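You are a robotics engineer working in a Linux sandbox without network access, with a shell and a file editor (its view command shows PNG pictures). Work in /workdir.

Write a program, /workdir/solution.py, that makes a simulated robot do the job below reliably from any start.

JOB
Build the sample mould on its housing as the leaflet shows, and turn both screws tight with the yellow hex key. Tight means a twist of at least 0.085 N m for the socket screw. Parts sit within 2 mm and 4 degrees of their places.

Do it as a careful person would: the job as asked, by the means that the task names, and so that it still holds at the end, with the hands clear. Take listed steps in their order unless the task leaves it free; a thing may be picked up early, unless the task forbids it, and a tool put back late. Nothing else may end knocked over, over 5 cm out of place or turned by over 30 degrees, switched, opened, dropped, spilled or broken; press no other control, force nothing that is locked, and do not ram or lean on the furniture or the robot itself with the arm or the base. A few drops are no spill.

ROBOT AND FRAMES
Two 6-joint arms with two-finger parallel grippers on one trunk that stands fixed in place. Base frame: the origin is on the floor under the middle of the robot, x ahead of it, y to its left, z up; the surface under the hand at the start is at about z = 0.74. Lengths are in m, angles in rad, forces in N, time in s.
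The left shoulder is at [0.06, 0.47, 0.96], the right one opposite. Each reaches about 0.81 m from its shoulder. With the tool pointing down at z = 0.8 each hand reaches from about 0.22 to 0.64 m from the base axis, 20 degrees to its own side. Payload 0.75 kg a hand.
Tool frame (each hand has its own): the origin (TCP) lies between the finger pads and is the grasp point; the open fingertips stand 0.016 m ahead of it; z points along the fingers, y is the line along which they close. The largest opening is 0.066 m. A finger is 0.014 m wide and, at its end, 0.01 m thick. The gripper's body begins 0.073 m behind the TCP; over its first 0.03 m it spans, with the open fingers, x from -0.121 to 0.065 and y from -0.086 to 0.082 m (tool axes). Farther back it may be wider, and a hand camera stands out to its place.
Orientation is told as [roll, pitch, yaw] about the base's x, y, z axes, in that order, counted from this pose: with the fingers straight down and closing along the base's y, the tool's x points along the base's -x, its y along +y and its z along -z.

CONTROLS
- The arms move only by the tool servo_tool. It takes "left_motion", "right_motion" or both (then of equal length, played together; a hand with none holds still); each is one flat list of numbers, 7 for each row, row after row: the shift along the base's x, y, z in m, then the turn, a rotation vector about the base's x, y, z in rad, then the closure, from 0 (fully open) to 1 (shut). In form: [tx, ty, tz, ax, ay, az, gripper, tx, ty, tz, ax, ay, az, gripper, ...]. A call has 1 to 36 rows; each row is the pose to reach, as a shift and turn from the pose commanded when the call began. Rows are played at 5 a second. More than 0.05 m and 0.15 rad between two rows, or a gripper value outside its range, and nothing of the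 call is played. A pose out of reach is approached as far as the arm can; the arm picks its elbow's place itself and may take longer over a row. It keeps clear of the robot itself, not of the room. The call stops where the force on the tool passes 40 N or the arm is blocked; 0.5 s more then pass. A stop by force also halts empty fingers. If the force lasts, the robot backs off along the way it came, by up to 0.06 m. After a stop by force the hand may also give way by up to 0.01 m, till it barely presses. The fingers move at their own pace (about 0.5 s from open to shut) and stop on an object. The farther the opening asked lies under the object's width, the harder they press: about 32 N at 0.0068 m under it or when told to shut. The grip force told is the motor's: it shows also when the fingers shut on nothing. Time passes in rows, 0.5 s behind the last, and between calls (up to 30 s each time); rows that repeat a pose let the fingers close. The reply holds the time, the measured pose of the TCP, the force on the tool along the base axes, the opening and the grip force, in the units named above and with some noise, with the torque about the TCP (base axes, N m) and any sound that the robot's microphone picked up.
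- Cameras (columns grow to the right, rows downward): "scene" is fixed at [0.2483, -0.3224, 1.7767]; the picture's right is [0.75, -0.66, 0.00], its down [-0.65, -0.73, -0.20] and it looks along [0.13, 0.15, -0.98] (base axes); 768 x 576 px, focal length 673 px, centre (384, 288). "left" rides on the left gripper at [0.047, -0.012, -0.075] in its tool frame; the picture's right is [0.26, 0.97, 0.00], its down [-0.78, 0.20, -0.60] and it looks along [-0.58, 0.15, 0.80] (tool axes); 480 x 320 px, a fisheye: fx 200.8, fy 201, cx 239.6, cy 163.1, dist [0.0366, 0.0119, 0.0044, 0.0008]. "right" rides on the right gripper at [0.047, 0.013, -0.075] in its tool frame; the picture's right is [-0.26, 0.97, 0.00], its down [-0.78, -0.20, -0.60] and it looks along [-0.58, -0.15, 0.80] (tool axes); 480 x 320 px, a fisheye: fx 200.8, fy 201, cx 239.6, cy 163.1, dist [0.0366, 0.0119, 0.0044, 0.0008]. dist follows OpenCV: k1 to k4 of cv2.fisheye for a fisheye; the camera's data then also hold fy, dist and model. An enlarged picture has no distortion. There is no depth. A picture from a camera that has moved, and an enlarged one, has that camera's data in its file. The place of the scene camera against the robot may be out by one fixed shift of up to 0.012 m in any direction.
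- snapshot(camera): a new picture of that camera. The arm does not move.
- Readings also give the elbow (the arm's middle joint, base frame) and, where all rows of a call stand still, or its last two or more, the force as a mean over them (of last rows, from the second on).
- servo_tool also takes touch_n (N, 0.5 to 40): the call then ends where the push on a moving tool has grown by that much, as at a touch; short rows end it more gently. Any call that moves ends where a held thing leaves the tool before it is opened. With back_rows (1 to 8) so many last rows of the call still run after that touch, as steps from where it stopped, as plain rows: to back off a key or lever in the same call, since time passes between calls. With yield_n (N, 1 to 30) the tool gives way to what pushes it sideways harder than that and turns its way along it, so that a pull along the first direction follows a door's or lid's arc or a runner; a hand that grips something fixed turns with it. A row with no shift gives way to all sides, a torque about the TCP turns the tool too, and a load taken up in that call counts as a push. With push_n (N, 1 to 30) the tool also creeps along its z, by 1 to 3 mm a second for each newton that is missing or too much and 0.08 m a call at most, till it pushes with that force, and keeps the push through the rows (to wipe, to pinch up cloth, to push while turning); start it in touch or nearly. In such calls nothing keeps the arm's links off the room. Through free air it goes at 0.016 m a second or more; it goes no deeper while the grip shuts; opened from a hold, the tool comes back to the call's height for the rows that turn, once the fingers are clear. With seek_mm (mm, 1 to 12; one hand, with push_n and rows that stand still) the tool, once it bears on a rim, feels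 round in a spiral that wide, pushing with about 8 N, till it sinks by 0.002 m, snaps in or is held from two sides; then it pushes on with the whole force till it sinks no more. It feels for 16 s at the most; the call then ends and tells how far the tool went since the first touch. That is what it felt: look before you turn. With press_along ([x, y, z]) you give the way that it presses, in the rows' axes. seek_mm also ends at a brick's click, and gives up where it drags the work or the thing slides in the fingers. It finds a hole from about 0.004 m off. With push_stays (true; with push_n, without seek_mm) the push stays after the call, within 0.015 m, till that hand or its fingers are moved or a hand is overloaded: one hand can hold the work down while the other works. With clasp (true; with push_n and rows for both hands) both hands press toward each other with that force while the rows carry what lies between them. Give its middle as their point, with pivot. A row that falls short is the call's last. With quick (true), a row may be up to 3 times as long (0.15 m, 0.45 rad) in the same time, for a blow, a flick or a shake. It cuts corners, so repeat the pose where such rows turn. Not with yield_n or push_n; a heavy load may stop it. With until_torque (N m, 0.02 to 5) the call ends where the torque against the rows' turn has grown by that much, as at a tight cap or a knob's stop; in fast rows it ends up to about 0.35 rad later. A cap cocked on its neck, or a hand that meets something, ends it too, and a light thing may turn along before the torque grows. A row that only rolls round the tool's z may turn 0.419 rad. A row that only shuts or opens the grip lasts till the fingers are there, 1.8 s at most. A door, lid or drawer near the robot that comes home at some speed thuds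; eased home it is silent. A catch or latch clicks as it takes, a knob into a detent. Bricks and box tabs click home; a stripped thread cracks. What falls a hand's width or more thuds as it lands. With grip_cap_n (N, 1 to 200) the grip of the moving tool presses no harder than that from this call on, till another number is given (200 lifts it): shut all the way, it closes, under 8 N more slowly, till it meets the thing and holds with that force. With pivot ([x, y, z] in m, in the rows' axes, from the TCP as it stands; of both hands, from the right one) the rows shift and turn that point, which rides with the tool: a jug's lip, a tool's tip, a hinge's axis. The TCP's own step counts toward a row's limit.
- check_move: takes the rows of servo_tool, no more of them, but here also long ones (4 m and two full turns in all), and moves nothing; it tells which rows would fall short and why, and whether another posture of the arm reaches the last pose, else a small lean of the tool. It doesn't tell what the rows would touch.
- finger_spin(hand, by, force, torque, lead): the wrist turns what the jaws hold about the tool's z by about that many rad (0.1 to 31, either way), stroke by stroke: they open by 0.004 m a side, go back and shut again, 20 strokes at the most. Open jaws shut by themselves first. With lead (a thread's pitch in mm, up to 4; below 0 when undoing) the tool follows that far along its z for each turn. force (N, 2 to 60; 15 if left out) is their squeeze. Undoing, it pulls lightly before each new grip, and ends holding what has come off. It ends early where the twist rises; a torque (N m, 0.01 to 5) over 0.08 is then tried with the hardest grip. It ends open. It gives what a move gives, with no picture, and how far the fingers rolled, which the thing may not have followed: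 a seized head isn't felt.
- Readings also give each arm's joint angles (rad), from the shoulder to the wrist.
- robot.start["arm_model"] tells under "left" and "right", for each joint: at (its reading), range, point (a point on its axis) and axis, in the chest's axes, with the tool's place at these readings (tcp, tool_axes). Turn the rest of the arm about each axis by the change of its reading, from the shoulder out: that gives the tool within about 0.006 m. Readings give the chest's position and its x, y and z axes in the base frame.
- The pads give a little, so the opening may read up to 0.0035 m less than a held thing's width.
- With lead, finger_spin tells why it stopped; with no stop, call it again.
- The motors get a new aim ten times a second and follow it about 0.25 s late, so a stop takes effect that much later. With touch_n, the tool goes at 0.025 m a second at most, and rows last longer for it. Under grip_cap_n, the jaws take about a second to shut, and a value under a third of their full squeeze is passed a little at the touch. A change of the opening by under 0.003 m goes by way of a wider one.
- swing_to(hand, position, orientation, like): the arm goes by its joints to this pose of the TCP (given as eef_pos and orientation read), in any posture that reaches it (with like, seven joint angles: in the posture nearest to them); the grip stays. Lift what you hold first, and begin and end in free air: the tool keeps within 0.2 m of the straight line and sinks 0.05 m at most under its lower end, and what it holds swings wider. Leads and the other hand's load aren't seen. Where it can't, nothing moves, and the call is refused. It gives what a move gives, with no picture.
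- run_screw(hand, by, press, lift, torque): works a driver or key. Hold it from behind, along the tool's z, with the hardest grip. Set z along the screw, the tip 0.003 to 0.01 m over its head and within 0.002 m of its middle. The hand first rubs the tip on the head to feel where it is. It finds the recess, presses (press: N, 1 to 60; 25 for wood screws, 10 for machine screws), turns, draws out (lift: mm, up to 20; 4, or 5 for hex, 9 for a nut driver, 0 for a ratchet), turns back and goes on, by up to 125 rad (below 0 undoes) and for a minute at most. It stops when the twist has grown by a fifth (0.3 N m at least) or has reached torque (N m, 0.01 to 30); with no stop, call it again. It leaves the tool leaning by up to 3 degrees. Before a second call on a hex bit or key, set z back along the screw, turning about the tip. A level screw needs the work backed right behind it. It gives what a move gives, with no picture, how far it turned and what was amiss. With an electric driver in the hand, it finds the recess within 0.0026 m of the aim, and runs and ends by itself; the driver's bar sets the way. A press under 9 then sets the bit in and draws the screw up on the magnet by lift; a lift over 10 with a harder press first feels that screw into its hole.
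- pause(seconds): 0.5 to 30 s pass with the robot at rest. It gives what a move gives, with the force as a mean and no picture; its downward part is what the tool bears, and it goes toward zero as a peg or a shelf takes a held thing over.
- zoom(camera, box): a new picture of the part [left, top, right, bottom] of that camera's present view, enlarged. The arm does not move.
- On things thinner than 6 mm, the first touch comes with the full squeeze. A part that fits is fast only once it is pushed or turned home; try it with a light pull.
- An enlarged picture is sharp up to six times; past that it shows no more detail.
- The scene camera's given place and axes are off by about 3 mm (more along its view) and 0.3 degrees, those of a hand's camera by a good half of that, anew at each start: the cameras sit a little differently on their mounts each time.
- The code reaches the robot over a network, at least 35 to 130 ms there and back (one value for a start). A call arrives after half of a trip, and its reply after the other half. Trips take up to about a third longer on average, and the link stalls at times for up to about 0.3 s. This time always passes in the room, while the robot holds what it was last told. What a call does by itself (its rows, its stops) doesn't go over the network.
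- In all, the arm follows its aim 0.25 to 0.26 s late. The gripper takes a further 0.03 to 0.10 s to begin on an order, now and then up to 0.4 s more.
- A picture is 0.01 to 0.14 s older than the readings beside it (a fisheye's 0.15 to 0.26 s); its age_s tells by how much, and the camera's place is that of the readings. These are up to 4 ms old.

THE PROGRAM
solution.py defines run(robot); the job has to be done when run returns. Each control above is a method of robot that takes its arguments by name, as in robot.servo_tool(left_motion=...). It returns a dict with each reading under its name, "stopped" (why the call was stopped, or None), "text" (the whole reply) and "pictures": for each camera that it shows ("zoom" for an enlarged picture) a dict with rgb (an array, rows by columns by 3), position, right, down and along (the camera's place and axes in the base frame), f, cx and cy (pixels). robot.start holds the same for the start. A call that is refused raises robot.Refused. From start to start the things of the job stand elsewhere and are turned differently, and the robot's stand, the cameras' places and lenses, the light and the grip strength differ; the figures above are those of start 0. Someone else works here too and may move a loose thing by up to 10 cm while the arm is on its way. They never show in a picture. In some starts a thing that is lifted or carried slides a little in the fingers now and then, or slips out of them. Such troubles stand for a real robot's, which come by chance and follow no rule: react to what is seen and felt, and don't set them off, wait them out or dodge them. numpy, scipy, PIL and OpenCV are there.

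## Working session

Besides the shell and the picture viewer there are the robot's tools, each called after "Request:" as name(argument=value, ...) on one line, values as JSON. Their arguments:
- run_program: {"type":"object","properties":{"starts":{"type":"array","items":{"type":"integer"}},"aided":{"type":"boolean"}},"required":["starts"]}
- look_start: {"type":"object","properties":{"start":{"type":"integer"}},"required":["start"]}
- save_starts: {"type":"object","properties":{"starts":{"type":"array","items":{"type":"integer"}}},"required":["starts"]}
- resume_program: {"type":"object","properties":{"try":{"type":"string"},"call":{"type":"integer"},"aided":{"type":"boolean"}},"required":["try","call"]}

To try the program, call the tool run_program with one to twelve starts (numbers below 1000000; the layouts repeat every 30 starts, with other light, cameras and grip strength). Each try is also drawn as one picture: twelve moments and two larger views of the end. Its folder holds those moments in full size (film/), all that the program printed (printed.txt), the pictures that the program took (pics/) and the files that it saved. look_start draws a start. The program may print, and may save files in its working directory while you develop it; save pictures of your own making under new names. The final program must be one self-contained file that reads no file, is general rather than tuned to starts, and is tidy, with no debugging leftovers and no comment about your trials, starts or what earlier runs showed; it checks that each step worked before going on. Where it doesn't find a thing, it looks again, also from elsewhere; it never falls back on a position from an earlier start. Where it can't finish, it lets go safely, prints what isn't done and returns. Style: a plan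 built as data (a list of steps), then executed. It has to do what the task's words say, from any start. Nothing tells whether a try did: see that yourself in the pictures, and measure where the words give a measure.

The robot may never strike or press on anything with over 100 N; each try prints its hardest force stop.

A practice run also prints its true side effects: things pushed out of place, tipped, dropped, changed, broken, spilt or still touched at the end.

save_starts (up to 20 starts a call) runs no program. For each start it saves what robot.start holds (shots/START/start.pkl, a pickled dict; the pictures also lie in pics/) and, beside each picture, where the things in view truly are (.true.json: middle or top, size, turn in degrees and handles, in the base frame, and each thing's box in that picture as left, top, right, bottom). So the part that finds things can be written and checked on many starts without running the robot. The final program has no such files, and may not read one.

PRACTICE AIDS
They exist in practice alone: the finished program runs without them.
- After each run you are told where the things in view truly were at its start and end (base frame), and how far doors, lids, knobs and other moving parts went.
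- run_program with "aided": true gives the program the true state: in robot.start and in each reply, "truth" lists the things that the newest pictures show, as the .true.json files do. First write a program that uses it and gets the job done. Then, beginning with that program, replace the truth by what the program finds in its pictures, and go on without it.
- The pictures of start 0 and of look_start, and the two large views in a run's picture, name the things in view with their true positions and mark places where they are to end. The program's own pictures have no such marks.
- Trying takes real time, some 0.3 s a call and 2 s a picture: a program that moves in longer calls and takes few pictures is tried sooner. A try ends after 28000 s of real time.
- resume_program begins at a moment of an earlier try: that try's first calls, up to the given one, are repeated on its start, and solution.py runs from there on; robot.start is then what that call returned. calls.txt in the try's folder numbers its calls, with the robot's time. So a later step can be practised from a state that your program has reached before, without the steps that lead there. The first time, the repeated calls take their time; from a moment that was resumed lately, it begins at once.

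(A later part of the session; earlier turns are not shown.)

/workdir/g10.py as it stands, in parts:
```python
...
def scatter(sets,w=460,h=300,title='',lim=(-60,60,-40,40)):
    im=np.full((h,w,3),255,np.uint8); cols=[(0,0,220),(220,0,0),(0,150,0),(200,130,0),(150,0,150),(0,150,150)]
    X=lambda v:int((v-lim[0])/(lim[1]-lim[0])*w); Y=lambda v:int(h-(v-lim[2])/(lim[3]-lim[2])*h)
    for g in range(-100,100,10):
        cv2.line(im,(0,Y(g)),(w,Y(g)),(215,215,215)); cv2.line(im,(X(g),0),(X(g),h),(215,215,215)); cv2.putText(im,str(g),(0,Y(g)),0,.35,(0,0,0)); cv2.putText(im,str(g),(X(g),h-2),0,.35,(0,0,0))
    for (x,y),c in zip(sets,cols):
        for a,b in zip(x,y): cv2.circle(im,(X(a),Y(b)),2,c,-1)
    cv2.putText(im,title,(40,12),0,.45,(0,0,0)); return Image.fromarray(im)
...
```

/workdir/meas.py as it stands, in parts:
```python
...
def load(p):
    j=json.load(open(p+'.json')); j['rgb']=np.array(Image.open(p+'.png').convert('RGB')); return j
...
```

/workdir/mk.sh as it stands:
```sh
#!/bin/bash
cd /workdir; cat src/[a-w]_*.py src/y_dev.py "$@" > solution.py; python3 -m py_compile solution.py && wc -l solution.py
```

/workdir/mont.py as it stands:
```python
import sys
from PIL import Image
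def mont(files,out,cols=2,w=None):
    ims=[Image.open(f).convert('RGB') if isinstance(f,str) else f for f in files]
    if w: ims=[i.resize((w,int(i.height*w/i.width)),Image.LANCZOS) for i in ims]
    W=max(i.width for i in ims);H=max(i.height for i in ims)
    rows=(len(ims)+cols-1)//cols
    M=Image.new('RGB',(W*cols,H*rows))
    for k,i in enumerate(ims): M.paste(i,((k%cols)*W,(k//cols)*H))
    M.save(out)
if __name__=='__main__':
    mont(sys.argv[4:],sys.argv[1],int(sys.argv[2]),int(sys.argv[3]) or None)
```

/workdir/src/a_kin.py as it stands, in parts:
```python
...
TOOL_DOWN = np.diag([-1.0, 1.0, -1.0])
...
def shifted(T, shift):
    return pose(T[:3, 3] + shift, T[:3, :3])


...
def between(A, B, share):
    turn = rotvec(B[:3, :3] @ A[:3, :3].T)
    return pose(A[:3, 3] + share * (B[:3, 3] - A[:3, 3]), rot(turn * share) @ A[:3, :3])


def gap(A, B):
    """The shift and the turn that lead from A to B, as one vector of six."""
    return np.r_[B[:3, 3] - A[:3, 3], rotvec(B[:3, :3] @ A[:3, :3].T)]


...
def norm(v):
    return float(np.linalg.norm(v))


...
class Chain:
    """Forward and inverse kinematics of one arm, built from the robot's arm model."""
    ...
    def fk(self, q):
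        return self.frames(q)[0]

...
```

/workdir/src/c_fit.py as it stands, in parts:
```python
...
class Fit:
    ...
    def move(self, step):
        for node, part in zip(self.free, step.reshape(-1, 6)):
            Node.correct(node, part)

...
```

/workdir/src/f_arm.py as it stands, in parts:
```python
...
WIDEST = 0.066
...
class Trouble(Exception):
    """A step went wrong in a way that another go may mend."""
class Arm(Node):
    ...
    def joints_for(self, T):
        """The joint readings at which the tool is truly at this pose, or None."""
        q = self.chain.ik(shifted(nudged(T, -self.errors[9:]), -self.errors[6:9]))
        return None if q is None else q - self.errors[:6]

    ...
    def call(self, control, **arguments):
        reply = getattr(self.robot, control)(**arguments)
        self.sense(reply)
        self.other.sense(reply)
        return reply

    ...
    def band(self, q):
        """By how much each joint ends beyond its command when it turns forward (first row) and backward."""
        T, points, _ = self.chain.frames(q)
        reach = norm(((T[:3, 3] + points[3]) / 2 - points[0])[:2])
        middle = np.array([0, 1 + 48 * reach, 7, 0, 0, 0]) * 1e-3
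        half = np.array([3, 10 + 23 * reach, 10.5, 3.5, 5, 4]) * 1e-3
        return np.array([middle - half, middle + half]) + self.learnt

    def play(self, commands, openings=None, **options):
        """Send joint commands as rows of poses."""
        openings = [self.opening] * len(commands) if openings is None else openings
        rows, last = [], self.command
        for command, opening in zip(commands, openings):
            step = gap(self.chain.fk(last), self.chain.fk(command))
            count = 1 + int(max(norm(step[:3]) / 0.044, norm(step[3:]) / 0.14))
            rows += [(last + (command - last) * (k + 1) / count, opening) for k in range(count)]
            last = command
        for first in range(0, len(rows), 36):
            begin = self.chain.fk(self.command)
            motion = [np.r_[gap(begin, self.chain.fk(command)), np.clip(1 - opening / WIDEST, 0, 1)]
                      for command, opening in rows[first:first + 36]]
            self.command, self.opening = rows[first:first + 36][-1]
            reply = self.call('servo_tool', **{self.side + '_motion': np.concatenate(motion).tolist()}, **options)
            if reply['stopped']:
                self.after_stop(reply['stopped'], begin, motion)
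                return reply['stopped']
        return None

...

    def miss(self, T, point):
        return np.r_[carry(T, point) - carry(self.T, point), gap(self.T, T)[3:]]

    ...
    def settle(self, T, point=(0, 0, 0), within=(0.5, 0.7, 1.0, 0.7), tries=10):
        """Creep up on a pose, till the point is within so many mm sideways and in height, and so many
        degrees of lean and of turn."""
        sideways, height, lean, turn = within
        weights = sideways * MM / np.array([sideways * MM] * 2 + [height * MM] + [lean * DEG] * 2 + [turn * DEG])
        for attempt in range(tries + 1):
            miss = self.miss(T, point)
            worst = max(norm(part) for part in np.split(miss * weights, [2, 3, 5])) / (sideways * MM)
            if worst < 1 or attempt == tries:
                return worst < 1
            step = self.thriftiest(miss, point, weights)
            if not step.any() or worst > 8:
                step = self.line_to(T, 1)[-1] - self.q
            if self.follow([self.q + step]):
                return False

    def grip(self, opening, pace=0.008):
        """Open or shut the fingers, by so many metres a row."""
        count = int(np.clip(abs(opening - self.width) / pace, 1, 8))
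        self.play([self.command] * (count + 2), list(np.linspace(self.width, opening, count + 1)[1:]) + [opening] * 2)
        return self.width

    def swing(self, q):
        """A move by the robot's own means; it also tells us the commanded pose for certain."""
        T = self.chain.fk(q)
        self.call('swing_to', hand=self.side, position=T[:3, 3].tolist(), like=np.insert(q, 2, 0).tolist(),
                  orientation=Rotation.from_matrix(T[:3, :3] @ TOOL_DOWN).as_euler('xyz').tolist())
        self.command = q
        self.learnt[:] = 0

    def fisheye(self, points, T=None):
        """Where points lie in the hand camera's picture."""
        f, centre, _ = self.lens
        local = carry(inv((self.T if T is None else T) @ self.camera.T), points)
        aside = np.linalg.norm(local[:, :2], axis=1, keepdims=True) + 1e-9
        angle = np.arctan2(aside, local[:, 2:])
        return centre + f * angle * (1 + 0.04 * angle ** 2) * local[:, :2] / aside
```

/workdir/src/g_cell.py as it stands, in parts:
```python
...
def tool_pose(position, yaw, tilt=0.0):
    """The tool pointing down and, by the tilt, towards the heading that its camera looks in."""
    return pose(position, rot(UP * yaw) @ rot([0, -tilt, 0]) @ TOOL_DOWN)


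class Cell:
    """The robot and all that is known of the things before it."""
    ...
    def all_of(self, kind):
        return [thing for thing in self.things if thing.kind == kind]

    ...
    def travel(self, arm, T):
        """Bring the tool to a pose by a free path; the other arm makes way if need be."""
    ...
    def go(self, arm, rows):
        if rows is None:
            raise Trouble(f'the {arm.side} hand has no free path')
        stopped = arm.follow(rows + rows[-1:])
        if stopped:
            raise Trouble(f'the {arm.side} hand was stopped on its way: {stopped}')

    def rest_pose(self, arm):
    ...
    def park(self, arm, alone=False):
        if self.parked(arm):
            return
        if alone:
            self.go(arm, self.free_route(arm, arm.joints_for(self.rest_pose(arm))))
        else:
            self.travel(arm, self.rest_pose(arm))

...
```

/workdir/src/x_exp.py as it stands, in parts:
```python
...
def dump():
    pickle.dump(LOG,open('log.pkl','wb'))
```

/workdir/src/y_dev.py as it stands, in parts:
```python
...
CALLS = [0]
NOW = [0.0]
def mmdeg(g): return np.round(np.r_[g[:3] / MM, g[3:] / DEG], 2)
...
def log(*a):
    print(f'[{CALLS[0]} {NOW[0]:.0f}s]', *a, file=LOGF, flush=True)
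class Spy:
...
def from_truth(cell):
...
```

```bash
cd /workdir && cut -c1-300 $(ls -d runs/*|tail -1)/log.txt
```

```text
[1 7s] [ 0.5041  0.7119  0.9578 -0.0004  1.3719  0.0041]
[172 177s] pause dt 1.11 lag [-1.4  7.6 11.2 -0.   1.4  1.4] sd [0.6 1.8 2.5 0.1 0.9 0.9] pos sd [0.19 0.46 0.28] Fx [-12.0, -10.0, -10.0, -9.0, -8.0, -8.0, -7.0, -7.0, -7.0, -6.0, -6.0, -5.0]
[172 177s] still1 dt 0.83 lag [-0.5 10.6  9.2 -0.   0.2  1.5] sd [0.1 0.5 0.8 0.  0.7 0.1] pos sd [0.07 0.1  0.26] Fx [-6.0, -5.0, -5.0, -5.0, -5.0, -5.0, -4.0, -4.0, -4.0, -4.0, -4.0, -4.0, -4.0, -3.0]
[172 177s] still5 dt 1.64 lag [-0.1 12.2 10.3  0.  -2.   1. ] sd [0.1 1.2 1.  0.  0.5 0.3] pos sd [0.09 0.09 0.42] Fx [-4.0, -3.0, -4.0, -3.0, -3.0, -2.0, -3.0, -3.0]
[172 177s] other dt 0.83 lag [ 0.1 13.2 11.2  0.  -3.4  1.1] sd [0.1 0.4 0.9 0.  0.6 0.2] pos sd [0.06 0.1  0.14] Fx [-3.0, -3.0, -4.0, -3.0, -3.0, -3.0, -2.0, -3.0, -2.0, -3.0]
[172 177s] step0.0001 dt 0.82 lag [ 0.2 16.4  5.8  0.   0.2  1.2] sd [0.1 0.6 1.1 0.  0.9 0.1] pos sd [0.12 0.06 0.07] Fx [1.0, 0.0, -13.0, -12.0, -11.0, 0.0, -11.0, 0.0, 0.0, -2.0, -13.0, -6.0, 5.0, 3.0]
[172 177s] step0.0005 dt 0.82 lag [-0.2 17.7  5.4  0.2  1.1 -1.1] sd [0.2 0.8 2.6 0.  1.8 0.6] pos sd [0.24 0.13 0.58] Fx [3.0, 2.0, 2.0, 2.0, 1.0, -6.0, -7.0, -3.0, -4.0, -18.0, -17.0, -18.0, -10.0, -9.0]
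[172 177s] step0.002 dt 0.83 lag [-0.1 18.8  3.6  0.2  2.3 -1.2] sd [0.1 0.7 2.8 0.  3.1 0.1] pos sd [0.16 0.08 0.13] Fx [1.0, 7.0, -13.0, 1.0, 7.0, 1.0, -10.0, -3.0, -8.0, -6.0, -10.0, -6.0, -1.0, 6.0]
[172 177s] step0.008 dt 0.82 lag [ 0.3 20.3 13.6  0.2 -3.3 -0.7] sd [0.2 2.1 9.8 0.  6.2 0.2] pos sd [0.97 0.55 1.39] Fx [-12.0, 11.0, -11.0, 5.0, -12.0, 12.0, -11.0, 10.0, -13.0, 10.0, -14.0, 10.0, -8.0, -2.0]
[172 177s] pulse dt 1.42 lag [-0.3 17.8  6.9  0.2  1.6 -1.3] sd [0.4 0.8 4.6 0.  3.9 0.4] pos sd [0.48 0.43 1.51] Fx [-3.0, 6.0, 9.0, 11.0, 0.0, 11.0, 7.0, 4.0, 10.0, 2.0, 7.0, 12.0, -2.0, 4.0]
[172 177s] swing dt 0.83 lag [-0.7 19.5 10.4  0.2  0.5 -1.8] sd [0.3 0.7 3.7 0.  3.7 0.3] pos sd [0.17 0.26 0.56] Fx [-14.0, -5.0, -12.0, -6.0, -13.0, -5.0, -9.0, -3.0, -11.0, -6.0, -14.0, -7.0, 0.0, 5.0]
[172 177s] swingbig0 dt 1.75 lag [-2.7 51.2 -2.8 -3.9 -5.  -4.5] sd [0.8 1.2 2.5 2.2 2.3 1.7] pos sd [0.21 0.18 0.48] Fx [20.0, 20.0, 18.0, 20.0, 20.0, 20.0, 20.0]
[172 177s] swingbig1 dt 1.75 lag [ 1.3  4.7 16.8  6.1  5.6  2.3] sd [0.7 1.6 4.4 1.6 4.  2.1] pos sd [0.32 0.16 0.75] Fx [-18.0, -18.0, -18.0, -18.0, -18.0, -18.0, -17.0]
[172 177s] playbig0 dt 1.7 lag [-4.8 50.1  0.2 -4.9 -8.8 -6.4] sd [ 2.5  6.8 13.7  1.7  9.8  3.8] pos sd [1.45 1.26 1.95] Fx [20.0, 18.0, 20.0, 19.0, 19.0, 20.0, 19.0]
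[172 177s] playbig1 dt 1.7 lag [-0.5  5.8 18.9  6.3  2.9 -0.9] sd [1.5 6.1 8.1 1.  5.7 2.7] pos sd [0.97 0.66 1.99] Fx [-18.0, -18.0, -18.0, -17.0, -10.0, -18.0, -18.0]
[172 177s] playbigrep0 dt 2.85 lag [-6.3 39.  15.7 -2.9 -9.6 -7.2] sd [ 2.7  6.4 14.8  1.7  8.7  5.5] pos sd [1.51 1.53 1.12] Fx [19.0, 19.0, 18.0, 20.0, 12.0, 13.0, 20.0]
[172 177s] playbigrep1 dt 2.85 lag [-2.9 -4.6 34.1  2.7 -5.9 -3.8] sd [ 3.5  5.8 12.4  2.7  7.6  3.6] pos sd [0.99 1.96 0.95] Fx [-4.0, -14.0, -12.0, -11.0, -18.0, -16.0, -18.0]
```

```bash
cd /workdir && python3 - <<'E'
s=open('src/f_arm.py').read()
a=s.index('    def play(self'); b=s.index('    def miss(self')
s=s[:a]+'''    def play(self, commands, openings=None):
        """Send joint commands as rows of poses."""
        openings = [self.opening] * len(commands) if openings is None else openings
        rows, last = [], self.command
        for command, opening in zip(commands, openings):
            step = gap(self.chain.fk(last), self.chain.fk(command))
            count = 1 + int(max(norm(step[:3]) / 0.044, norm(step[3:]) / 0.14))
            rows += [(last + (command - last) * (k + 1) / count, opening) for k in range(count)]
            last = command
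        for first in range(0, len(rows), 36):
            begin = self.chain.fk(self.command)
            motion = [np.r_[gap(begin, self.chain.fk(command)), np.clip(1 - opening / WIDEST, 0, 1)]
                      for command, opening in rows[first:first + 36]]
            self.command, self.opening = rows[first:first + 36][-1]
            self.check(self.call('servo_tool', **{self.side + '_motion': np.concatenate(motion).tolist()}))

    def swing(self, command):
        """Send one joint command. This is far more exact than a row."""
        T = self.chain.fk(command)
        try:
            reply = self.call('swing_to', hand=self.side, position=T[:3, 3].tolist(),
                              orientation=Rotation.from_matrix(T[:3, :3] @ TOOL_DOWN).as_euler('xyz').tolist(),
                              like=np.insert(command, 2, 0).tolist())
        except self.robot.Refused:
            return self.play([command])
        self.command = command
        self.check(reply)

    def check(self, reply):
        if reply['stopped'] and 'left the tool' not in reply['stopped']:
            self.command = self.q
            self.learnt[:] = 0
            raise Trouble(f'the {self.side} hand was stopped: {reply["stopped"]}')

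    def commands_for(self, path):
        """The commands that give these joint readings, and which way each joint turns last (or 0)."""
        lag, anchor, ways, commands = self.q - self.command, self.q, np.zeros(6), []
        for q in path:
            turning = np.abs(q - anchor) > 0.3e-3
            ways = np.where(turning, np.sign(q - anchor), ways)
            anchor = np.where(turning, q, anchor)
            command = q - np.where(ways == 0, lag, np.where(ways > 0, *self.band(q)))
            command[2] = max(command[2], self.chain.crook + 0.08)
            commands.append(command)
        return commands, ways

    def follow(self, path):
        """Go through these joint readings, one to a row."""
        self.learnt *= 0.5
        self.play(self.commands_for(path)[0])

    def step_to(self, q, free=True):
        """One short move. In free air, learn from where the joints end."""
        before = self.q
        (command,), ways = self.commands_for([q])
        slack = command - (q - before) - self.command
        if np.abs(q - before).max() > 8e-3 and np.abs(slack).max() > 12e-3:
            self.swing(self.command + 0.85 * slack)
        self.swing(command)
        if free:
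            stuck = (self.q - before) * ways < np.minimum(0.3 * np.abs(q - before), 1.5e-3)
            news = (self.q - q) * np.abs(ways) - stuck * ways * 0.05 * np.ptp(self.band(q), axis=0)
            self.learnt += np.where(ways > 0, [news, 0.3 * news], [0.3 * news, news])
            self.learnt = np.clip(self.learnt, -0.02, 0.02)

    def line_to(self, T, stride):
        """The joint readings along a straight line, so many metres apart."""
        step = gap(self.T, T)
        count = 1 + int(max(norm(step[:3]) / stride, norm(step[3:]) / (4 * stride)))
        path = [self.joints_for(between(self.T, T, (k + 1) / count)) for k in range(count)]
        if any(q is None for q in path) or np.abs(np.diff([self.q] + path, axis=0)).max() > 1.5:
            raise Trouble(f'the {self.side} hand cannot reach that far')
        return path

    def glide(self, T, stride=0.025, free=True):
        for q in self.line_to(T, stride):
            self.step_to(q, free)

'''+s[b:]
s=s.replace('''            if self.follow([self.q + step]):
                return False
''','''            self.step_to(self.q + step)
''')
a=s.index('    def swing(self, q):'); b=s.index('    def fisheye')
s=s[:a]+s[b:]
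open('src/f_arm.py','w').write(s)
s=open('src/g_cell.py').read()
s=s.replace('''        stopped = arm.follow(rows + rows[-1:])
        if stopped:
            raise Trouble(f'the {arm.side} hand was stopped on its way: {stopped}')
''','''        arm.follow(rows + rows[-1:])
''')
open('src/g_cell.py','w').write(s)
E
cat > e10.py <<'E'
def run(robot):
    cell=Cell(Spy(robot)); from_truth(cell); L,R=cell.arms
    cell.park(L); S=[]
    _sw=R.swing
    def sw(c):
        q0,c0,t0=R.q,R.command,NOW[0]; _sw(c); S.append((q0,c0,c,R.q,NOW[0]-t0,R.band(R.q)-R.learnt))
    R.swing=sw
    H=cell.all_of('housing')[0].middle; H[2]=.80
    rg=np.random.default_rng(0)
    for k in range(14):
        T=tool_pose(H+[-.02,-.03,.115]+rg.uniform(-1,1,3)*[.02,.02,0] if k<10 else [.35,-.4,.86]+rg.uniform(-1,1,3)*[.05,.05,0],rg.uniform(.3,1.5),rg.uniform(.2,.5))
        cell.travel(R,shifted(T,[0,0,.02])); a=mmdeg(gap(R.T,shifted(T,[0,0,.02])))
        R.glide(T); out=[mmdeg(gap(R.T,T))[:3].round(1).tolist()]
        for j in range(8):
            c=CALLS[0]; ok=R.settle(T,within=(.3,.6,1,.7),tries=1)
            if CALLS[0]>c: out.append(mmdeg(gap(R.T,T))[:3].round(1).tolist())
            if ok: break
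        o=mmdeg(gap(R.T,T))[3:]; T0=R.T; R.grip(.03*(k%2)); g=mmdeg(gap(T0,R.T))[:3]
        T0=R.T; R.glide(shifted(T0,[0,0,-.004])); log(R.q[2].round(2),*out,o,'grip',g,'down',mmdeg(gap(R.T,shifted(T0,[0,0,-.004])))[:3])
    pickle.dump(S,open('steps.pkl','wb'))
E
./mk.sh e10.py
```

```text
1231 solution.py
```

Request:
run_program(starts=[0], aided=true)

```text
start 0: the program ran to its end; ended at 199 s after 179 calls; force stops 0; side effects: none; picture: runs/012_start0/film.png
truly, at the start (base frame, m): ejector plate middle [0.416, -0.101, 0.745], turned -173.0 degrees; retainer plate middle [0.592, 0.051, 0.745], turned -87.0 degrees; core plate middle [0.462, 0.029, 0.75], turned -102.0 degrees; core insert middle [0.384, -0.186, 0.748], turned -89.0 degrees; cavity plate middle [0.55, -0.375, 0.75], turned -91.0 degrees; sprue bush middle [0.357, -0.547, 0.753], turned -26.0 degrees; ejector pin middle [0.38, 0.055, 0.78], turned -90.0 degrees; return spring middle [0.657, -0.167, 0.754], turned 146.0 degrees; ejector pin middle [0.38, 0.018, 0.78], turned -90.0 degrees; return spring middle [0.405, -0.381, 0.754], turned 110.0 degrees; socket screw middle [0.295, -0.217, 0.75], turned -8.0 degrees; socket screw middle [0.315, -0.311, 0.75], turned 170.0 degrees; t-handle hex key middle [0.47, -0.53, 0.796], turned -90.0 degrees
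truly, at the end (base frame, m): ejector plate middle [0.416, -0.101, 0.745], turned -173.0 degrees; retainer plate middle [0.592, 0.051, 0.745], turned -87.0 degrees; core plate middle [0.462, 0.029, 0.75], turned -102.0 degrees; core insert middle [0.384, -0.186, 0.748], turned -89.0 degrees; cavity plate middle [0.55, -0.375, 0.75], turned -91.0 degrees; sprue bush middle [0.357, -0.547, 0.753], turned -26.0 degrees; ejector pin middle [0.38, 0.055, 0.78], turned -90.0 degrees; return spring middle [0.657, -0.167, 0.754], turned 146.0 degrees; ejector pin middle [0.38, 0.018, 0.78], turned -90.0 degrees; return spring middle [0.405, -0.381, 0.754], turned 110.0 degrees; socket screw middle [0.295, -0.217, 0.75], turned -8.0 degrees; socket screw middle [0.315, -0.311, 0.75], turned 170.0 degrees; t-handle hex key middle [0.47, -0.53, 0.796], turned -90.0 degrees
```

```bash
cd /workdir && cut -c1-330 $(ls -d runs/*|tail -1)/log.txt; cat > g13.py <<'E'
exec(open('g10.py').read().split("if __name__")[0])
S=pickle.load(open(sorted(glob.glob('runs/*'))[-1]+'/steps.pkl','rb')); P=[]
print(np.mean([x[4] for x in S]))
for j in range(6):
    sets=[]
    for E in ([x for x in S if x[0][2]<1.3],[x for x in S if x[0][2]>=1.3]):
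        sets.append(([(x[0][j]-x[2][j]-x[5][:,j].mean())*1e3 for x in E],[(x[3][j]-x[2][j]-x[5][:,j].mean())*1e3 for x in E]))
    P.append(scatter(sets,title=f'q{j}: lag asked -> lag after',lim=(-60,60,-35,35) if j==1 else (-45,45,-22,22) if j==2 else (-22,22,-12,12)))
mont(P,'v/a.png',3)
E
python3 g13.py
```

```text
[15 23s] 1.48 [-0.5, 1.8, 0.2] [-0.2, 1.1, 1.3] [1.1, -0.9, 2.8] [0.2, -1.1, 2.6] [-0.4, 0.2, 2.6] [-0.4, 0.4, 2.7] [-0.7, -0.5, 2.7] [0.4, -0.0, 3.9] [0.5, 0.3, 1.0] [-0.42 -0.2  -0.  ] grip [ 0.2 -0.8  1.5] down [0.  0.8 0.1]
[30 40s] 1.37 [0.2, 0.4, 0.1] [0.6, -0.0, 1.5] [0.0, 0.5, 2.4] [-0.1, -1.1, 2.1] [-0.1, -0.5, 2.3] [-0.4, 0.2, 2.9] [0.1, 0.2, 1.1] [-0.9, -0.4, -0.7] [-0.6, -0.3, -0.7] [ 0.   -0.44 -0.11] grip [0.1 0.  0.1] down [1.5 0.5 2.3]
[43 54s] 1.44 [0.1, 0.3, -0.6] [-0.1, 0.3, 0.6] [0.0, 0.1, 1.4] [0.1, 0.2, 1.7] [-0.6, 0.0, 2.6] [-0.7, -0.1, 2.8] [1.1, 0.3, 4.1] [-0.6, 1.6, 1.1] [-0.1, -0.2, 0.2] [-0.04 -0.68  0.07] grip [0.1 1.1 0.1] down [1.6 0.6 1.8]
[58 69s] 1.35 [0.4, 0.0, 0.5] [0.3, -0.1, 1.1] [0.2, 0.5, 1.6] [-0.2, -0.7, 2.5] [0.9, 0.3, 3.8] [0.5, -0.2, 1.2] [0.1, -0.5, 0.8] [-0.8, -0.4, -1.2] [-0.8, 0.9, -0.3] [ 0.99 -0.38  0.1 ] grip [ 0.1 -0.  -0.2] down [1.3 0.4 1.3]
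[70 82s] 1.49 [0.7, 0.5, -0.4] [-0.2, 0.5, 1.5] [-0.6, 0.2, 1.6] [0.1, 0.6, 2.4] [-0.1, -0.3, 2.2] [-0.1, -0.3, 2.4] [-0.2, -0.0, 2.7] [-0.2, -0.0, 2.9] [0.4, -1.2, 2.9] [-0.7  -0.17 -0.39] grip [ 0.4 -0.6 -0.6] down [ 0.5  0.3 -0.3]
[85 97s] 1.3 [0.2, 0.7, -0.6] [0.2, -0.3, 1.7] [0.6, -0.0, 2.5] [0.8, 0.1, 4.5] [0.4, -0.9, 0.8] [-0.6, 0.1, -0.1] [-0.6, 0.9, 0.1] [0.4, 0.5, -0.3] [-0.0, -1.4, -1.2] [ 0.21 -0.51 -0.12] grip [ 0.1 -0.  -0. ] down [ 0.2 -0.1 -0.4]
[94 106s] 1.25 [-1.4, 2.4, 0.0] [0.1, -0.1, 1.4] [0.1, -1.3, 0.5] [0.1, 0.4, -0.0] [0.0, -0.0, -0.5] [ 0.67 -0.4  -0.28] grip [-0.2  1.1  0.2] down [-1.1 -0.2 -1.7]
[108 121s] 1.21 [0.4, -0.9, -0.6] [0.8, -0.2, 2.7] [0.1, 0.3, 0.9] [-0.4, 0.7, 0.9] [-0.2, -0.4, 0.7] [-0.4, -0.4, -0.7] [-0.6, -0.4, -0.8] [0.2, 1.2, -0.3] [0.0, -0.3, 0.2] [ 0.62 -0.59  0.24] grip [-0.2  0.  -0. ] down [ 0.3 -0.1  0.2]
[121 136s] 1.33 [0.3, -0.5, 0.8] [0.5, 0.7, 3.7] [0.5, 0.4, 1.8] [0.7, -0.8, -1.0] [-0.2, 0.6, -0.9] [-0.3, 0.1, 0.3] [-0.4, 0.1, 0.3] [-0.2, -0.3, 0.7] [0.4, 0.1, 1.5] [ 0.57 -0.83 -0.01] grip [0.2 0.5 0.5] down [0.7 0.2 1.6]
[134 149s] 1.43 [0.5, -0.6, -0.1] [0.5, 0.7, 2.6] [-1.1, -0.5, 0.3] [0.0, -1.1, 0.7] [0.8, 0.4, 1.2] [0.5, 0.6, 1.1] [-0.2, 0.4, -0.2] [-0.4, 0.3, -0.3] [-0.2, -1.1, -0.8] [ 0.31 -0.48  0.04] grip [-0.4 -0.  -0.1] down [-0.4 -0.2  1.2]
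[146 163s] 2.39 [0.2, 0.3, -0.1] [0.4, 0.4, 0.4] [0.1, 0.0, 0.6] [-0.4, 0.1, 0.6] [0.5, 0.9, 0.8] [-0.1, -0.4, 0.9] [-0.1, -0.1, 1.0] [0.3, 0.0, 1.4] [0.5, 0.2, 1.5] [-0.24 -0.14  0.16] grip [ 0.6 -0.2 -0.3] down [-0.1  0.4  0.2]
[161 178s] 2.52 [0.1, -0.6, -0.8] [0.5, 0.0, 1.7] [0.1, 0.6, -0.0] [0.0, -0.3, -0.7] [0.1, -0.4, -0.8] [0.0, 0.1, -0.8] [0.0, 0.2, -1.1] [0.0, 0.2, -1.2] [0.0, 0.1, -1.2] [ 0.19  0.42 -0.04] grip [-0.1 -0.1  0.1] down [-0.5 -1.  -1.1]
[174 192s] 2.44 [-0.2, 1.2, 0.1] [0.7, -0.2, 1.4] [0.8, -0.6, 1.5] [0.3, -0.2, 1.3] [-0.4, -0.2, 1.1] [-0.4, 0.2, 1.2] [0.5, -0.0, 1.3] [-0.0, 0.4, 1.1] [0.3, 0.6, 1.1] [-1.27  0.5  -0.29] grip [-0.9  0.8 -0.1] down [-1.6 -0.  -1. ]
[179 198s] 2.35 [0.2, -0.0, -0.5] [0.15 0.01 0.09] grip [-0.8  1.  -1.6] down [-0.1  0.2  0.3]
0.8433333333333334
```

View /workdir/v/a.png

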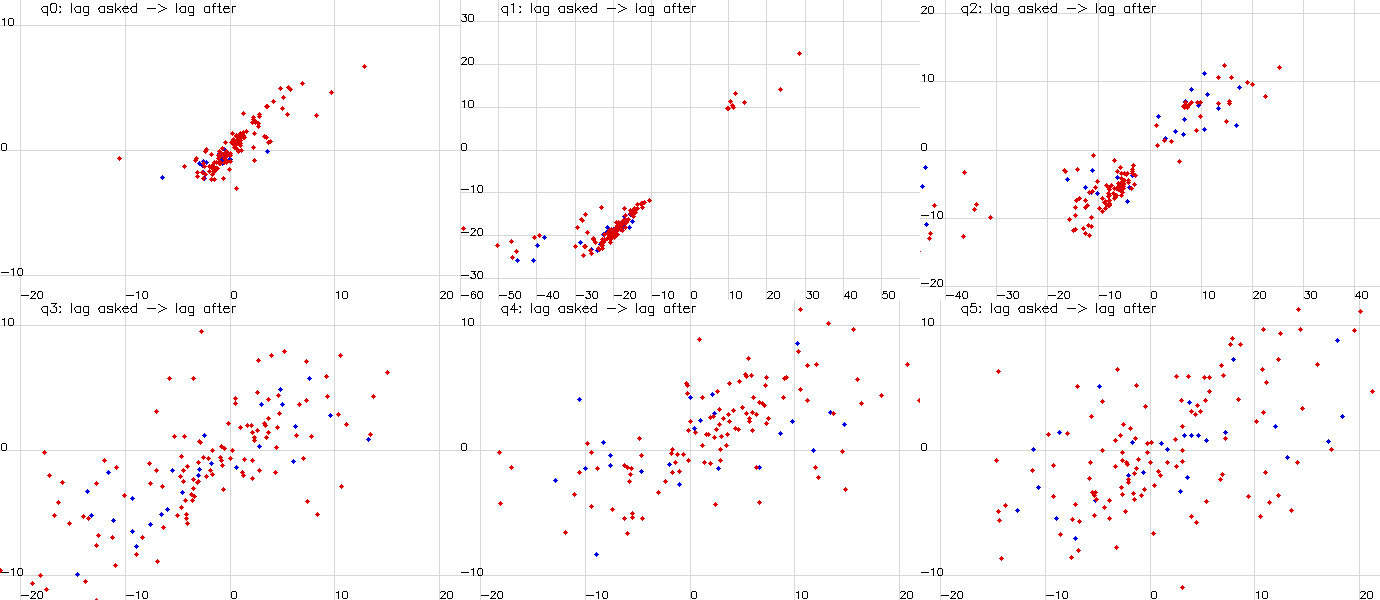

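```bash
cd /workdir && cat > g14.py <<'E'
exec(open('dev.py').read())
p0=pickle.load(open('shots/0/start.pkl','rb')); ch=Chain(p0['arm_model']['right'],np.array([0,0,.96]))
S=pickle.load(open('runs/012_start0/steps.pkl','rb'))
np.set_printoptions(formatter={'float':lambda v:f'{v:6.1f}'})
for q0,c0,c,q,dt,b in S[:48]:
    print('dc',(c-c0)*1e3,'dq',(q-q0)*1e3,'lag',(q-c)*1e3,f'{dt:.2f}')
S=pickle.load(open('runs/011_start0/steps.pkl','rb'))
for x in S:
    if x[0].startswith('swing'): print(x[0],x[1]*1e3,x[3]*1e3,x[2][:3])
E
python3 g14.py
```

```text
dc [  -3.9   -6.8   25.7   -4.3  -15.2    4.7] dq [  -3.2    2.0    0.3    4.4   -1.3   -4.7] lag [  -0.8    4.6    1.3    7.1    1.0   -7.8] 0.80
dc [  -2.1   29.3   28.7   -3.6  -40.0    6.7] dq [   0.1   27.9   25.6  -13.6  -35.5   20.8] lag [   1.4    3.2   -1.8   -2.9    5.5    6.3] 0.90
dc [   0.0    0.0    0.0   14.6   -3.5  -13.3] dq [  -0.4    1.4    1.2    6.4   -3.3  -10.0] lag [   1.0    4.6   -0.6  -11.1    5.7    9.6] 0.80
dc [   0.0    0.0    0.0    6.6   -3.2   -4.5] dq [  -0.3    1.2    2.4   17.6   -4.8  -15.1] lag [   0.7    5.9    1.8   -0.2    4.2   -1.0] 0.80
dc [   0.0    0.0    0.0   -9.4   -3.3    3.4] dq [   0.1    0.4    0.2   -3.4   -5.0   -0.2] lag [   0.8    6.2    2.0    5.9    2.5   -4.6] 0.90
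dc [   0.0    0.0    0.0   -7.8    0.0    9.2] dq [  -0.2   -0.6    1.6   -9.5   -0.9    9.4] lag [   0.6    5.7    3.5    4.3    1.6   -4.4] 0.80
dc [   0.0    0.0    0.0    4.9    0.0    0.7] dq [  -0.2   -0.2    0.6   -0.6   -0.3    1.2] lag [   0.4    5.5    4.1   -1.2    1.3   -3.9] 0.80
dc [   0.0    0.0    0.0    3.4   -2.3   -1.2] dq [  -0.1    0.9   -0.8    4.1   -3.2   -0.3] lag [   0.4    6.4    3.3   -0.5    0.3   -3.0] 0.90
dc [   0.0    0.0    0.0    0.0    9.8   -0.9] dq [   0.5    2.1   -2.0    0.6    9.3    1.0] lag [   0.9    8.5    1.3    0.1   -0.2   -1.1] 0.80
dc [   0.0  -45.5    0.0   -5.1    0.0   -1.6] dq [  -1.0   -6.0    0.6    2.6    1.7   -3.3] lag [  -0.1   48.0    2.0    7.9    1.5   -2.9] 0.90
dc [   0.0   34.6    5.2   -5.9   -1.4    2.6] dq [   0.4   -0.3    0.5   -7.7    0.6    4.1] lag [   0.6    9.2   -0.4   -0.6    2.6    0.7] 0.90
dc [  -0.0   11.0    7.0   -2.7  -11.1    2.8] dq [  -0.1    4.7    6.9   -0.1  -10.8   -0.6] lag [   0.5    2.8   -0.5    1.9    2.9   -2.6] 0.80
dc [   1.4   -3.5   22.1   -4.2   -6.6    5.3] dq [  -0.2    1.6    0.2    2.0   -0.8   -2.7] lag [   2.3    4.7    2.1   -1.0    2.0   -1.0] 0.80
dc [  -1.4   24.9   31.6   17.9  -46.1  -26.2] dq [  -0.2   25.1   23.8    8.2  -37.9  -17.7] lag [   3.4    4.9   -5.7  -10.7   10.3    7.5] 0.90
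dc [   0.0    0.0    0.0    2.1   -1.7   -1.0] dq [   0.0    0.8    4.2    5.1   -5.2   -4.4] lag [   3.5    5.7   -1.5   -7.7    6.8    4.0] 0.80
dc [   0.0    0.0    0.0    0.0   -3.8    0.0] dq [  -2.5    0.7    3.3    6.6   -5.8   -9.3] lag [   1.0    6.4    1.8   -1.1    4.8   -5.3] 0.80
dc [   0.0    0.0    0.0   11.0   -2.1    0.0] dq [  -0.1    0.9   -0.4   11.2   -3.3    0.1] lag [   0.9    7.3    1.4   -0.8    3.7   -5.2] 0.80
dc [   0.0    0.0    0.0  -10.1    0.0    0.0] dq [   0.4   -0.8    1.4   -5.0   -0.9    1.8] lag [   1.3    6.5    2.8    4.3    2.8   -3.4] 0.80
dc [   0.0    0.0    0.0   -2.1    0.0   -9.1] dq [  -0.1    1.0   -0.5   -5.2    0.4   -1.0] lag [   1.2    7.5    2.3    1.1    3.2    4.7] 0.90
dc [   0.0    0.0  -12.4    0.0    4.9    5.8] dq [  -0.1    0.2   -1.0   -3.0    1.7    0.3] lag [   1.1    7.7   13.7   -1.8    0.0   -0.8] 0.80
dc [   0.0    0.0  -12.3    0.0   17.2    4.5] dq [  -0.0    0.7   -9.1    0.2   15.7    1.7] lag [   1.0    8.4   16.9   -1.7   -1.4   -3.6] 0.80
dc [   0.0    0.0   -3.6    0.0    4.2    3.9] dq [  -0.5    0.7   -6.6    1.6    3.7   -1.1] lag [   0.5    9.1   13.8   -0.1   -2.0   -8.6] 0.90
dc [   0.0    0.0    0.0   -2.7    5.4    5.6] dq [   0.2    0.0   -0.6   -1.1    2.6    5.5] lag [   0.7    9.1   13.2    1.6   -4.8   -8.7] 0.80
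dc [   0.0    3.7   16.2    2.4   -6.3   -9.6] dq [   0.5   -0.8    5.2    1.1   -3.0   -3.0] lag [   1.1    4.8    1.5    0.2   -1.1   -2.0] 0.80
dc [   0.0    5.2    9.1    3.3  -11.4   -6.0] dq [  -0.1    7.4    3.0    0.5   -2.5   -0.9] lag [   1.0    7.0   -4.6   -2.5    7.9    3.1] 0.80
dc [  -6.3   21.7   34.1   -5.3  -55.5    8.0] dq [  -2.6   19.3   30.7   -3.0  -52.0    1.8] lag [   2.9    5.6   -7.9    3.6   13.8   -6.7] 0.90
dc [   0.0    1.3    0.0    0.0   -1.9    0.0] dq [  -0.1    1.0    3.2   -1.1   -6.1    1.0] lag [   2.8    5.2   -4.8    2.6    9.6   -5.7] 0.90
dc [   0.0    0.0    0.0    7.0   -1.0  -11.0] dq [  -0.1    1.8   -0.8    2.0    0.7   -1.4] lag [   2.7    7.1   -5.6   -2.5   11.2    4.0] 0.80
dc [   0.0    0.0    0.0    0.0   -1.9   -0.9] dq [  -0.6    0.3    0.3    1.9    0.1   -1.8] lag [   2.1    7.3   -5.2   -0.6   13.2    3.1] 0.80
dc [   0.0    0.0    0.0    0.0   -2.9   -0.7] dq [   0.1    0.4    4.2   -2.6  -10.4    2.2] lag [   2.2    7.8   -1.1   -3.2    5.7    5.9] 0.90
dc [   0.0    0.0    0.0    1.0    0.0   -2.0] dq [   0.2   -0.3    1.8   -1.0   -3.4    1.0] lag [   2.4    7.5    0.7   -5.2    2.3    8.9] 0.80
dc [   0.0    0.0    0.0    1.8    8.3   -2.1] dq [  -0.2   -0.5    3.2    5.4    4.6  -12.8] lag [   2.2    7.0    3.8   -1.7   -1.4   -1.8] 0.80
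dc [   0.0    0.0  -25.7   -6.1   16.9   12.9] dq [  -2.0    1.7  -14.7   -4.2   18.1   13.8] lag [   0.2    8.7   14.9    0.2   -0.2   -0.9] 0.90
dc [   0.0    0.0   -2.0   14.2    0.0  -11.8] dq [   1.1    0.8   -5.0    8.6    4.7   -7.9] lag [   1.3    9.5   11.9   -5.3    4.5    3.0] 0.90
dc [   0.0    3.8   17.5    2.5   -5.1   -0.7] dq [  -0.7   -0.7    5.3    2.2   -3.0    0.0] lag [   0.1    5.2   -0.4    2.1    3.0   -0.2] 0.80
dc [   0.0    5.4    9.4   -0.5  -11.8    1.3] dq [  -0.3    1.7   13.8    1.9  -18.0   -2.5] lag [  -0.3    1.5    4.0    4.6   -3.1   -3.9] 0.80
dc [  -0.5    1.6   14.5   -2.8   -6.4    1.2] dq [   1.0    1.0   -0.2    0.3   -0.7   -4.0] lag [  -2.1    2.9    2.6    4.0   -0.9   -0.9] 0.80
dc [   0.5   17.7   38.7   -3.7  -54.8   -3.3] dq [   0.8   20.1   30.2   -6.6  -42.8   -1.6] lag [  -1.8    5.4   -6.0    1.1   11.1    0.8] 0.90
dc [   0.0    0.0    0.0   -1.2   -2.2   10.0] dq [   0.5    0.5    1.5   -1.5   -3.1    8.0] lag [  -1.3    5.8   -4.4    0.8   10.1   -1.3] 0.80
dc [   0.0    0.0    0.0   -1.4   -1.7   -4.3] dq [   0.3    0.7    0.2   -4.4    0.8    0.9] lag [  -1.0    6.5   -4.3   -2.3   12.7    3.9] 0.90
dc [   0.0    0.0    0.0    5.3   -3.7   -1.5] dq [   0.0   -0.1    5.1    4.9  -12.7   -9.6] lag [  -0.9    6.4    0.8   -2.7    3.7   -4.1] 0.80
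dc [   0.0    0.0    0.0   -4.0    8.5    5.6] dq [   0.5    0.9    1.2   -3.4    5.7   10.9] lag [  -0.4    7.3    2.1   -2.0    0.9    1.2] 0.80
dc [   0.0    0.0  -10.8    0.0    0.0    3.5] dq [   0.0    1.7   -7.6    1.4    8.0    1.2] lag [  -0.4    9.0    5.3   -0.7    8.9   -1.0] 0.90
dc [   0.0    0.0  -15.2   -1.6   14.5   -0.4] dq [  -0.4   -1.2   -2.9    0.8    4.1   -2.6] lag [  -0.8    7.9   17.6    1.8   -1.5   -3.2] 0.80
dc [   0.0    0.0   -4.1   -2.7    4.0   -0.6] dq [   0.9    0.6   -2.2   -2.7    0.4    2.4] lag [   0.1    8.5   19.4    1.8   -5.1   -0.2] 0.80
dc [   0.0    0.0   -3.1   -2.8    5.5   -1.0] dq [  -1.0    0.9   -8.7   -0.3    8.8   -2.5] lag [  -0.9    9.4   13.9    4.4   -1.8   -1.7] 0.90
dc [   0.0    5.7    0.0    0.0    4.0   -0.4] dq [  -0.2    1.2    0.1   -6.1    3.3    2.3] lag [  -1.1    4.9   14.0   -1.8   -2.5    0.9] 0.80
dc [   0.0    0.3   17.2    0.0   -6.0    0.0] dq [  -0.5    0.4    5.5    2.8   -3.7   -3.1] lag [  -0.9    5.3    2.3   -1.6   -0.8   -0.0] 0.90
swing [  -1.0   20.1   15.8    0.3   -3.9   -2.1] [  -3.1   -2.3  -14.1] [ -14.1   -7.7   -4.9]
swing [  -1.0   19.1   10.5    0.3    2.4   -2.1] [  -3.1   -2.3  -14.0] [  -4.6   -2.1   -0.6]
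swing [  -1.1   20.4   14.6    0.3   -3.0   -2.2] [  -3.0   -2.3  -13.9] [ -12.0   -6.8   -4.8]
swing [  -1.0   18.1   11.4    0.3    0.5   -2.1] [  -2.9   -2.2  -13.7] [  -6.5   -3.6   -0.9]
swing [  -1.0   19.0   16.2    0.3   -5.2   -2.1] [  -2.9   -2.2  -13.6] [ -12.8   -7.5   -3.9]
swing [  -0.9   19.9    6.4    0.3    5.7   -1.9] [  -2.9   -2.1  -13.2] [  -5.4   -3.0   -1.0]
swing [  -0.8   19.5   13.5    0.3   -3.0   -1.8] [  -2.8   -2.0  -13.1] [  -8.7   -4.6   -1.7]
swing [  -0.6   18.8    7.8    0.2    3.4   -1.7] [  -2.8   -1.9  -13.0] [  -2.6   -2.2    0.3]
swing [  -0.7   20.7   10.7    0.2   -1.4   -1.7] [  -2.6   -1.8  -12.9] [ -10.7   -7.1   -3.4]
swing [  -0.7   19.7    5.2    0.2    5.1   -1.7] [  -2.6   -1.8  -12.7] [  -6.3   -3.9   -0.8]
swing [  -0.4   20.4   10.6    0.2   -1.0   -1.4] [  -2.7   -1.7  -12.7] [ -14.4   -8.5   -4.6]
swing [  -0.4   19.4    5.1    0.2    5.5   -1.4] [  -2.7   -1.7  -12.5] [  -7.1   -4.2   -1.5]
swing [  -0.2   19.6   11.5    0.2   -2.0   -1.3] [  -2.7   -1.6  -12.5] [   0.3    0.2    0.2]
swing [  -0.3   19.1    5.7    0.2    4.3   -1.4] [  -2.6   -1.6  -12.5] [   4.7    2.4    1.4]
swingbig0 [  -3.3   52.2   -5.2   -2.2   -1.5   -4.4] [ -35.4   20.0  -15.3] [  19.7   12.7   -0.4]
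swingbig1 [   0.4    7.1   11.4    9.0    8.4    2.7] [  -5.0   -0.5   -7.7] [ -17.9  -10.0   -2.1]
swingbig0 [  -1.7   50.7   -0.6   -7.4   -7.4   -2.3] [ -35.2   19.9  -15.9] [  19.9   12.5   -0.8]
swingbig1 [   1.2    5.6   11.9    6.2   12.4   -1.0] [  -5.7   -1.0   -7.1] [ -18.3  -10.4   -1.8]
swingbig0 [  -2.1   53.3   -5.6   -5.3   -2.1   -2.8] [ -35.3   20.1  -15.8] [  17.6   11.3   -0.9]
swingbig1 [   0.7    6.4   14.7    6.9    5.8    3.4] [  -5.1   -0.8   -8.3] [ -17.5  -10.1   -2.3]
swingbig0 [  -4.0   51.6   -2.3   -0.3   -5.9   -3.6] [ -35.2   20.1  -15.8] [  20.4   12.3   -1.7]
swingbig1 [   0.7    3.9   16.3    7.1    6.8    0.3] [  -5.5   -1.0   -7.4] [ -18.2  -10.7   -1.6]
swingbig0 [  -2.0   50.6   -5.4   -5.5   -4.5   -4.7] [ -34.8   20.4  -14.4] [  19.5   12.5   -0.4]
swingbig1 [   1.7    4.0   18.0    4.9    4.9    2.8] [  -5.6   -0.9   -8.0] [ -17.5   -9.5   -2.0]
swingbig0 [  -2.7   49.2    1.5   -4.4   -8.0   -7.8] [ -35.5   19.8  -15.7] [  20.4   12.6   -1.7]
swingbig1 [   1.7    2.1   21.2    5.0    1.7    1.7] [  -5.6   -0.9   -7.9] [ -18.1   -9.9   -1.6]
swingbig0 [  -3.5   50.8   -1.9   -2.3   -5.3   -5.7] [ -35.3   19.9  -15.5] [  19.8   11.6   -0.4]
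swingbig1 [   2.7    3.5   24.2    3.7   -0.8    5.9] [  -6.0   -0.8   -9.6] [ -16.6   -9.5   -2.0]
```

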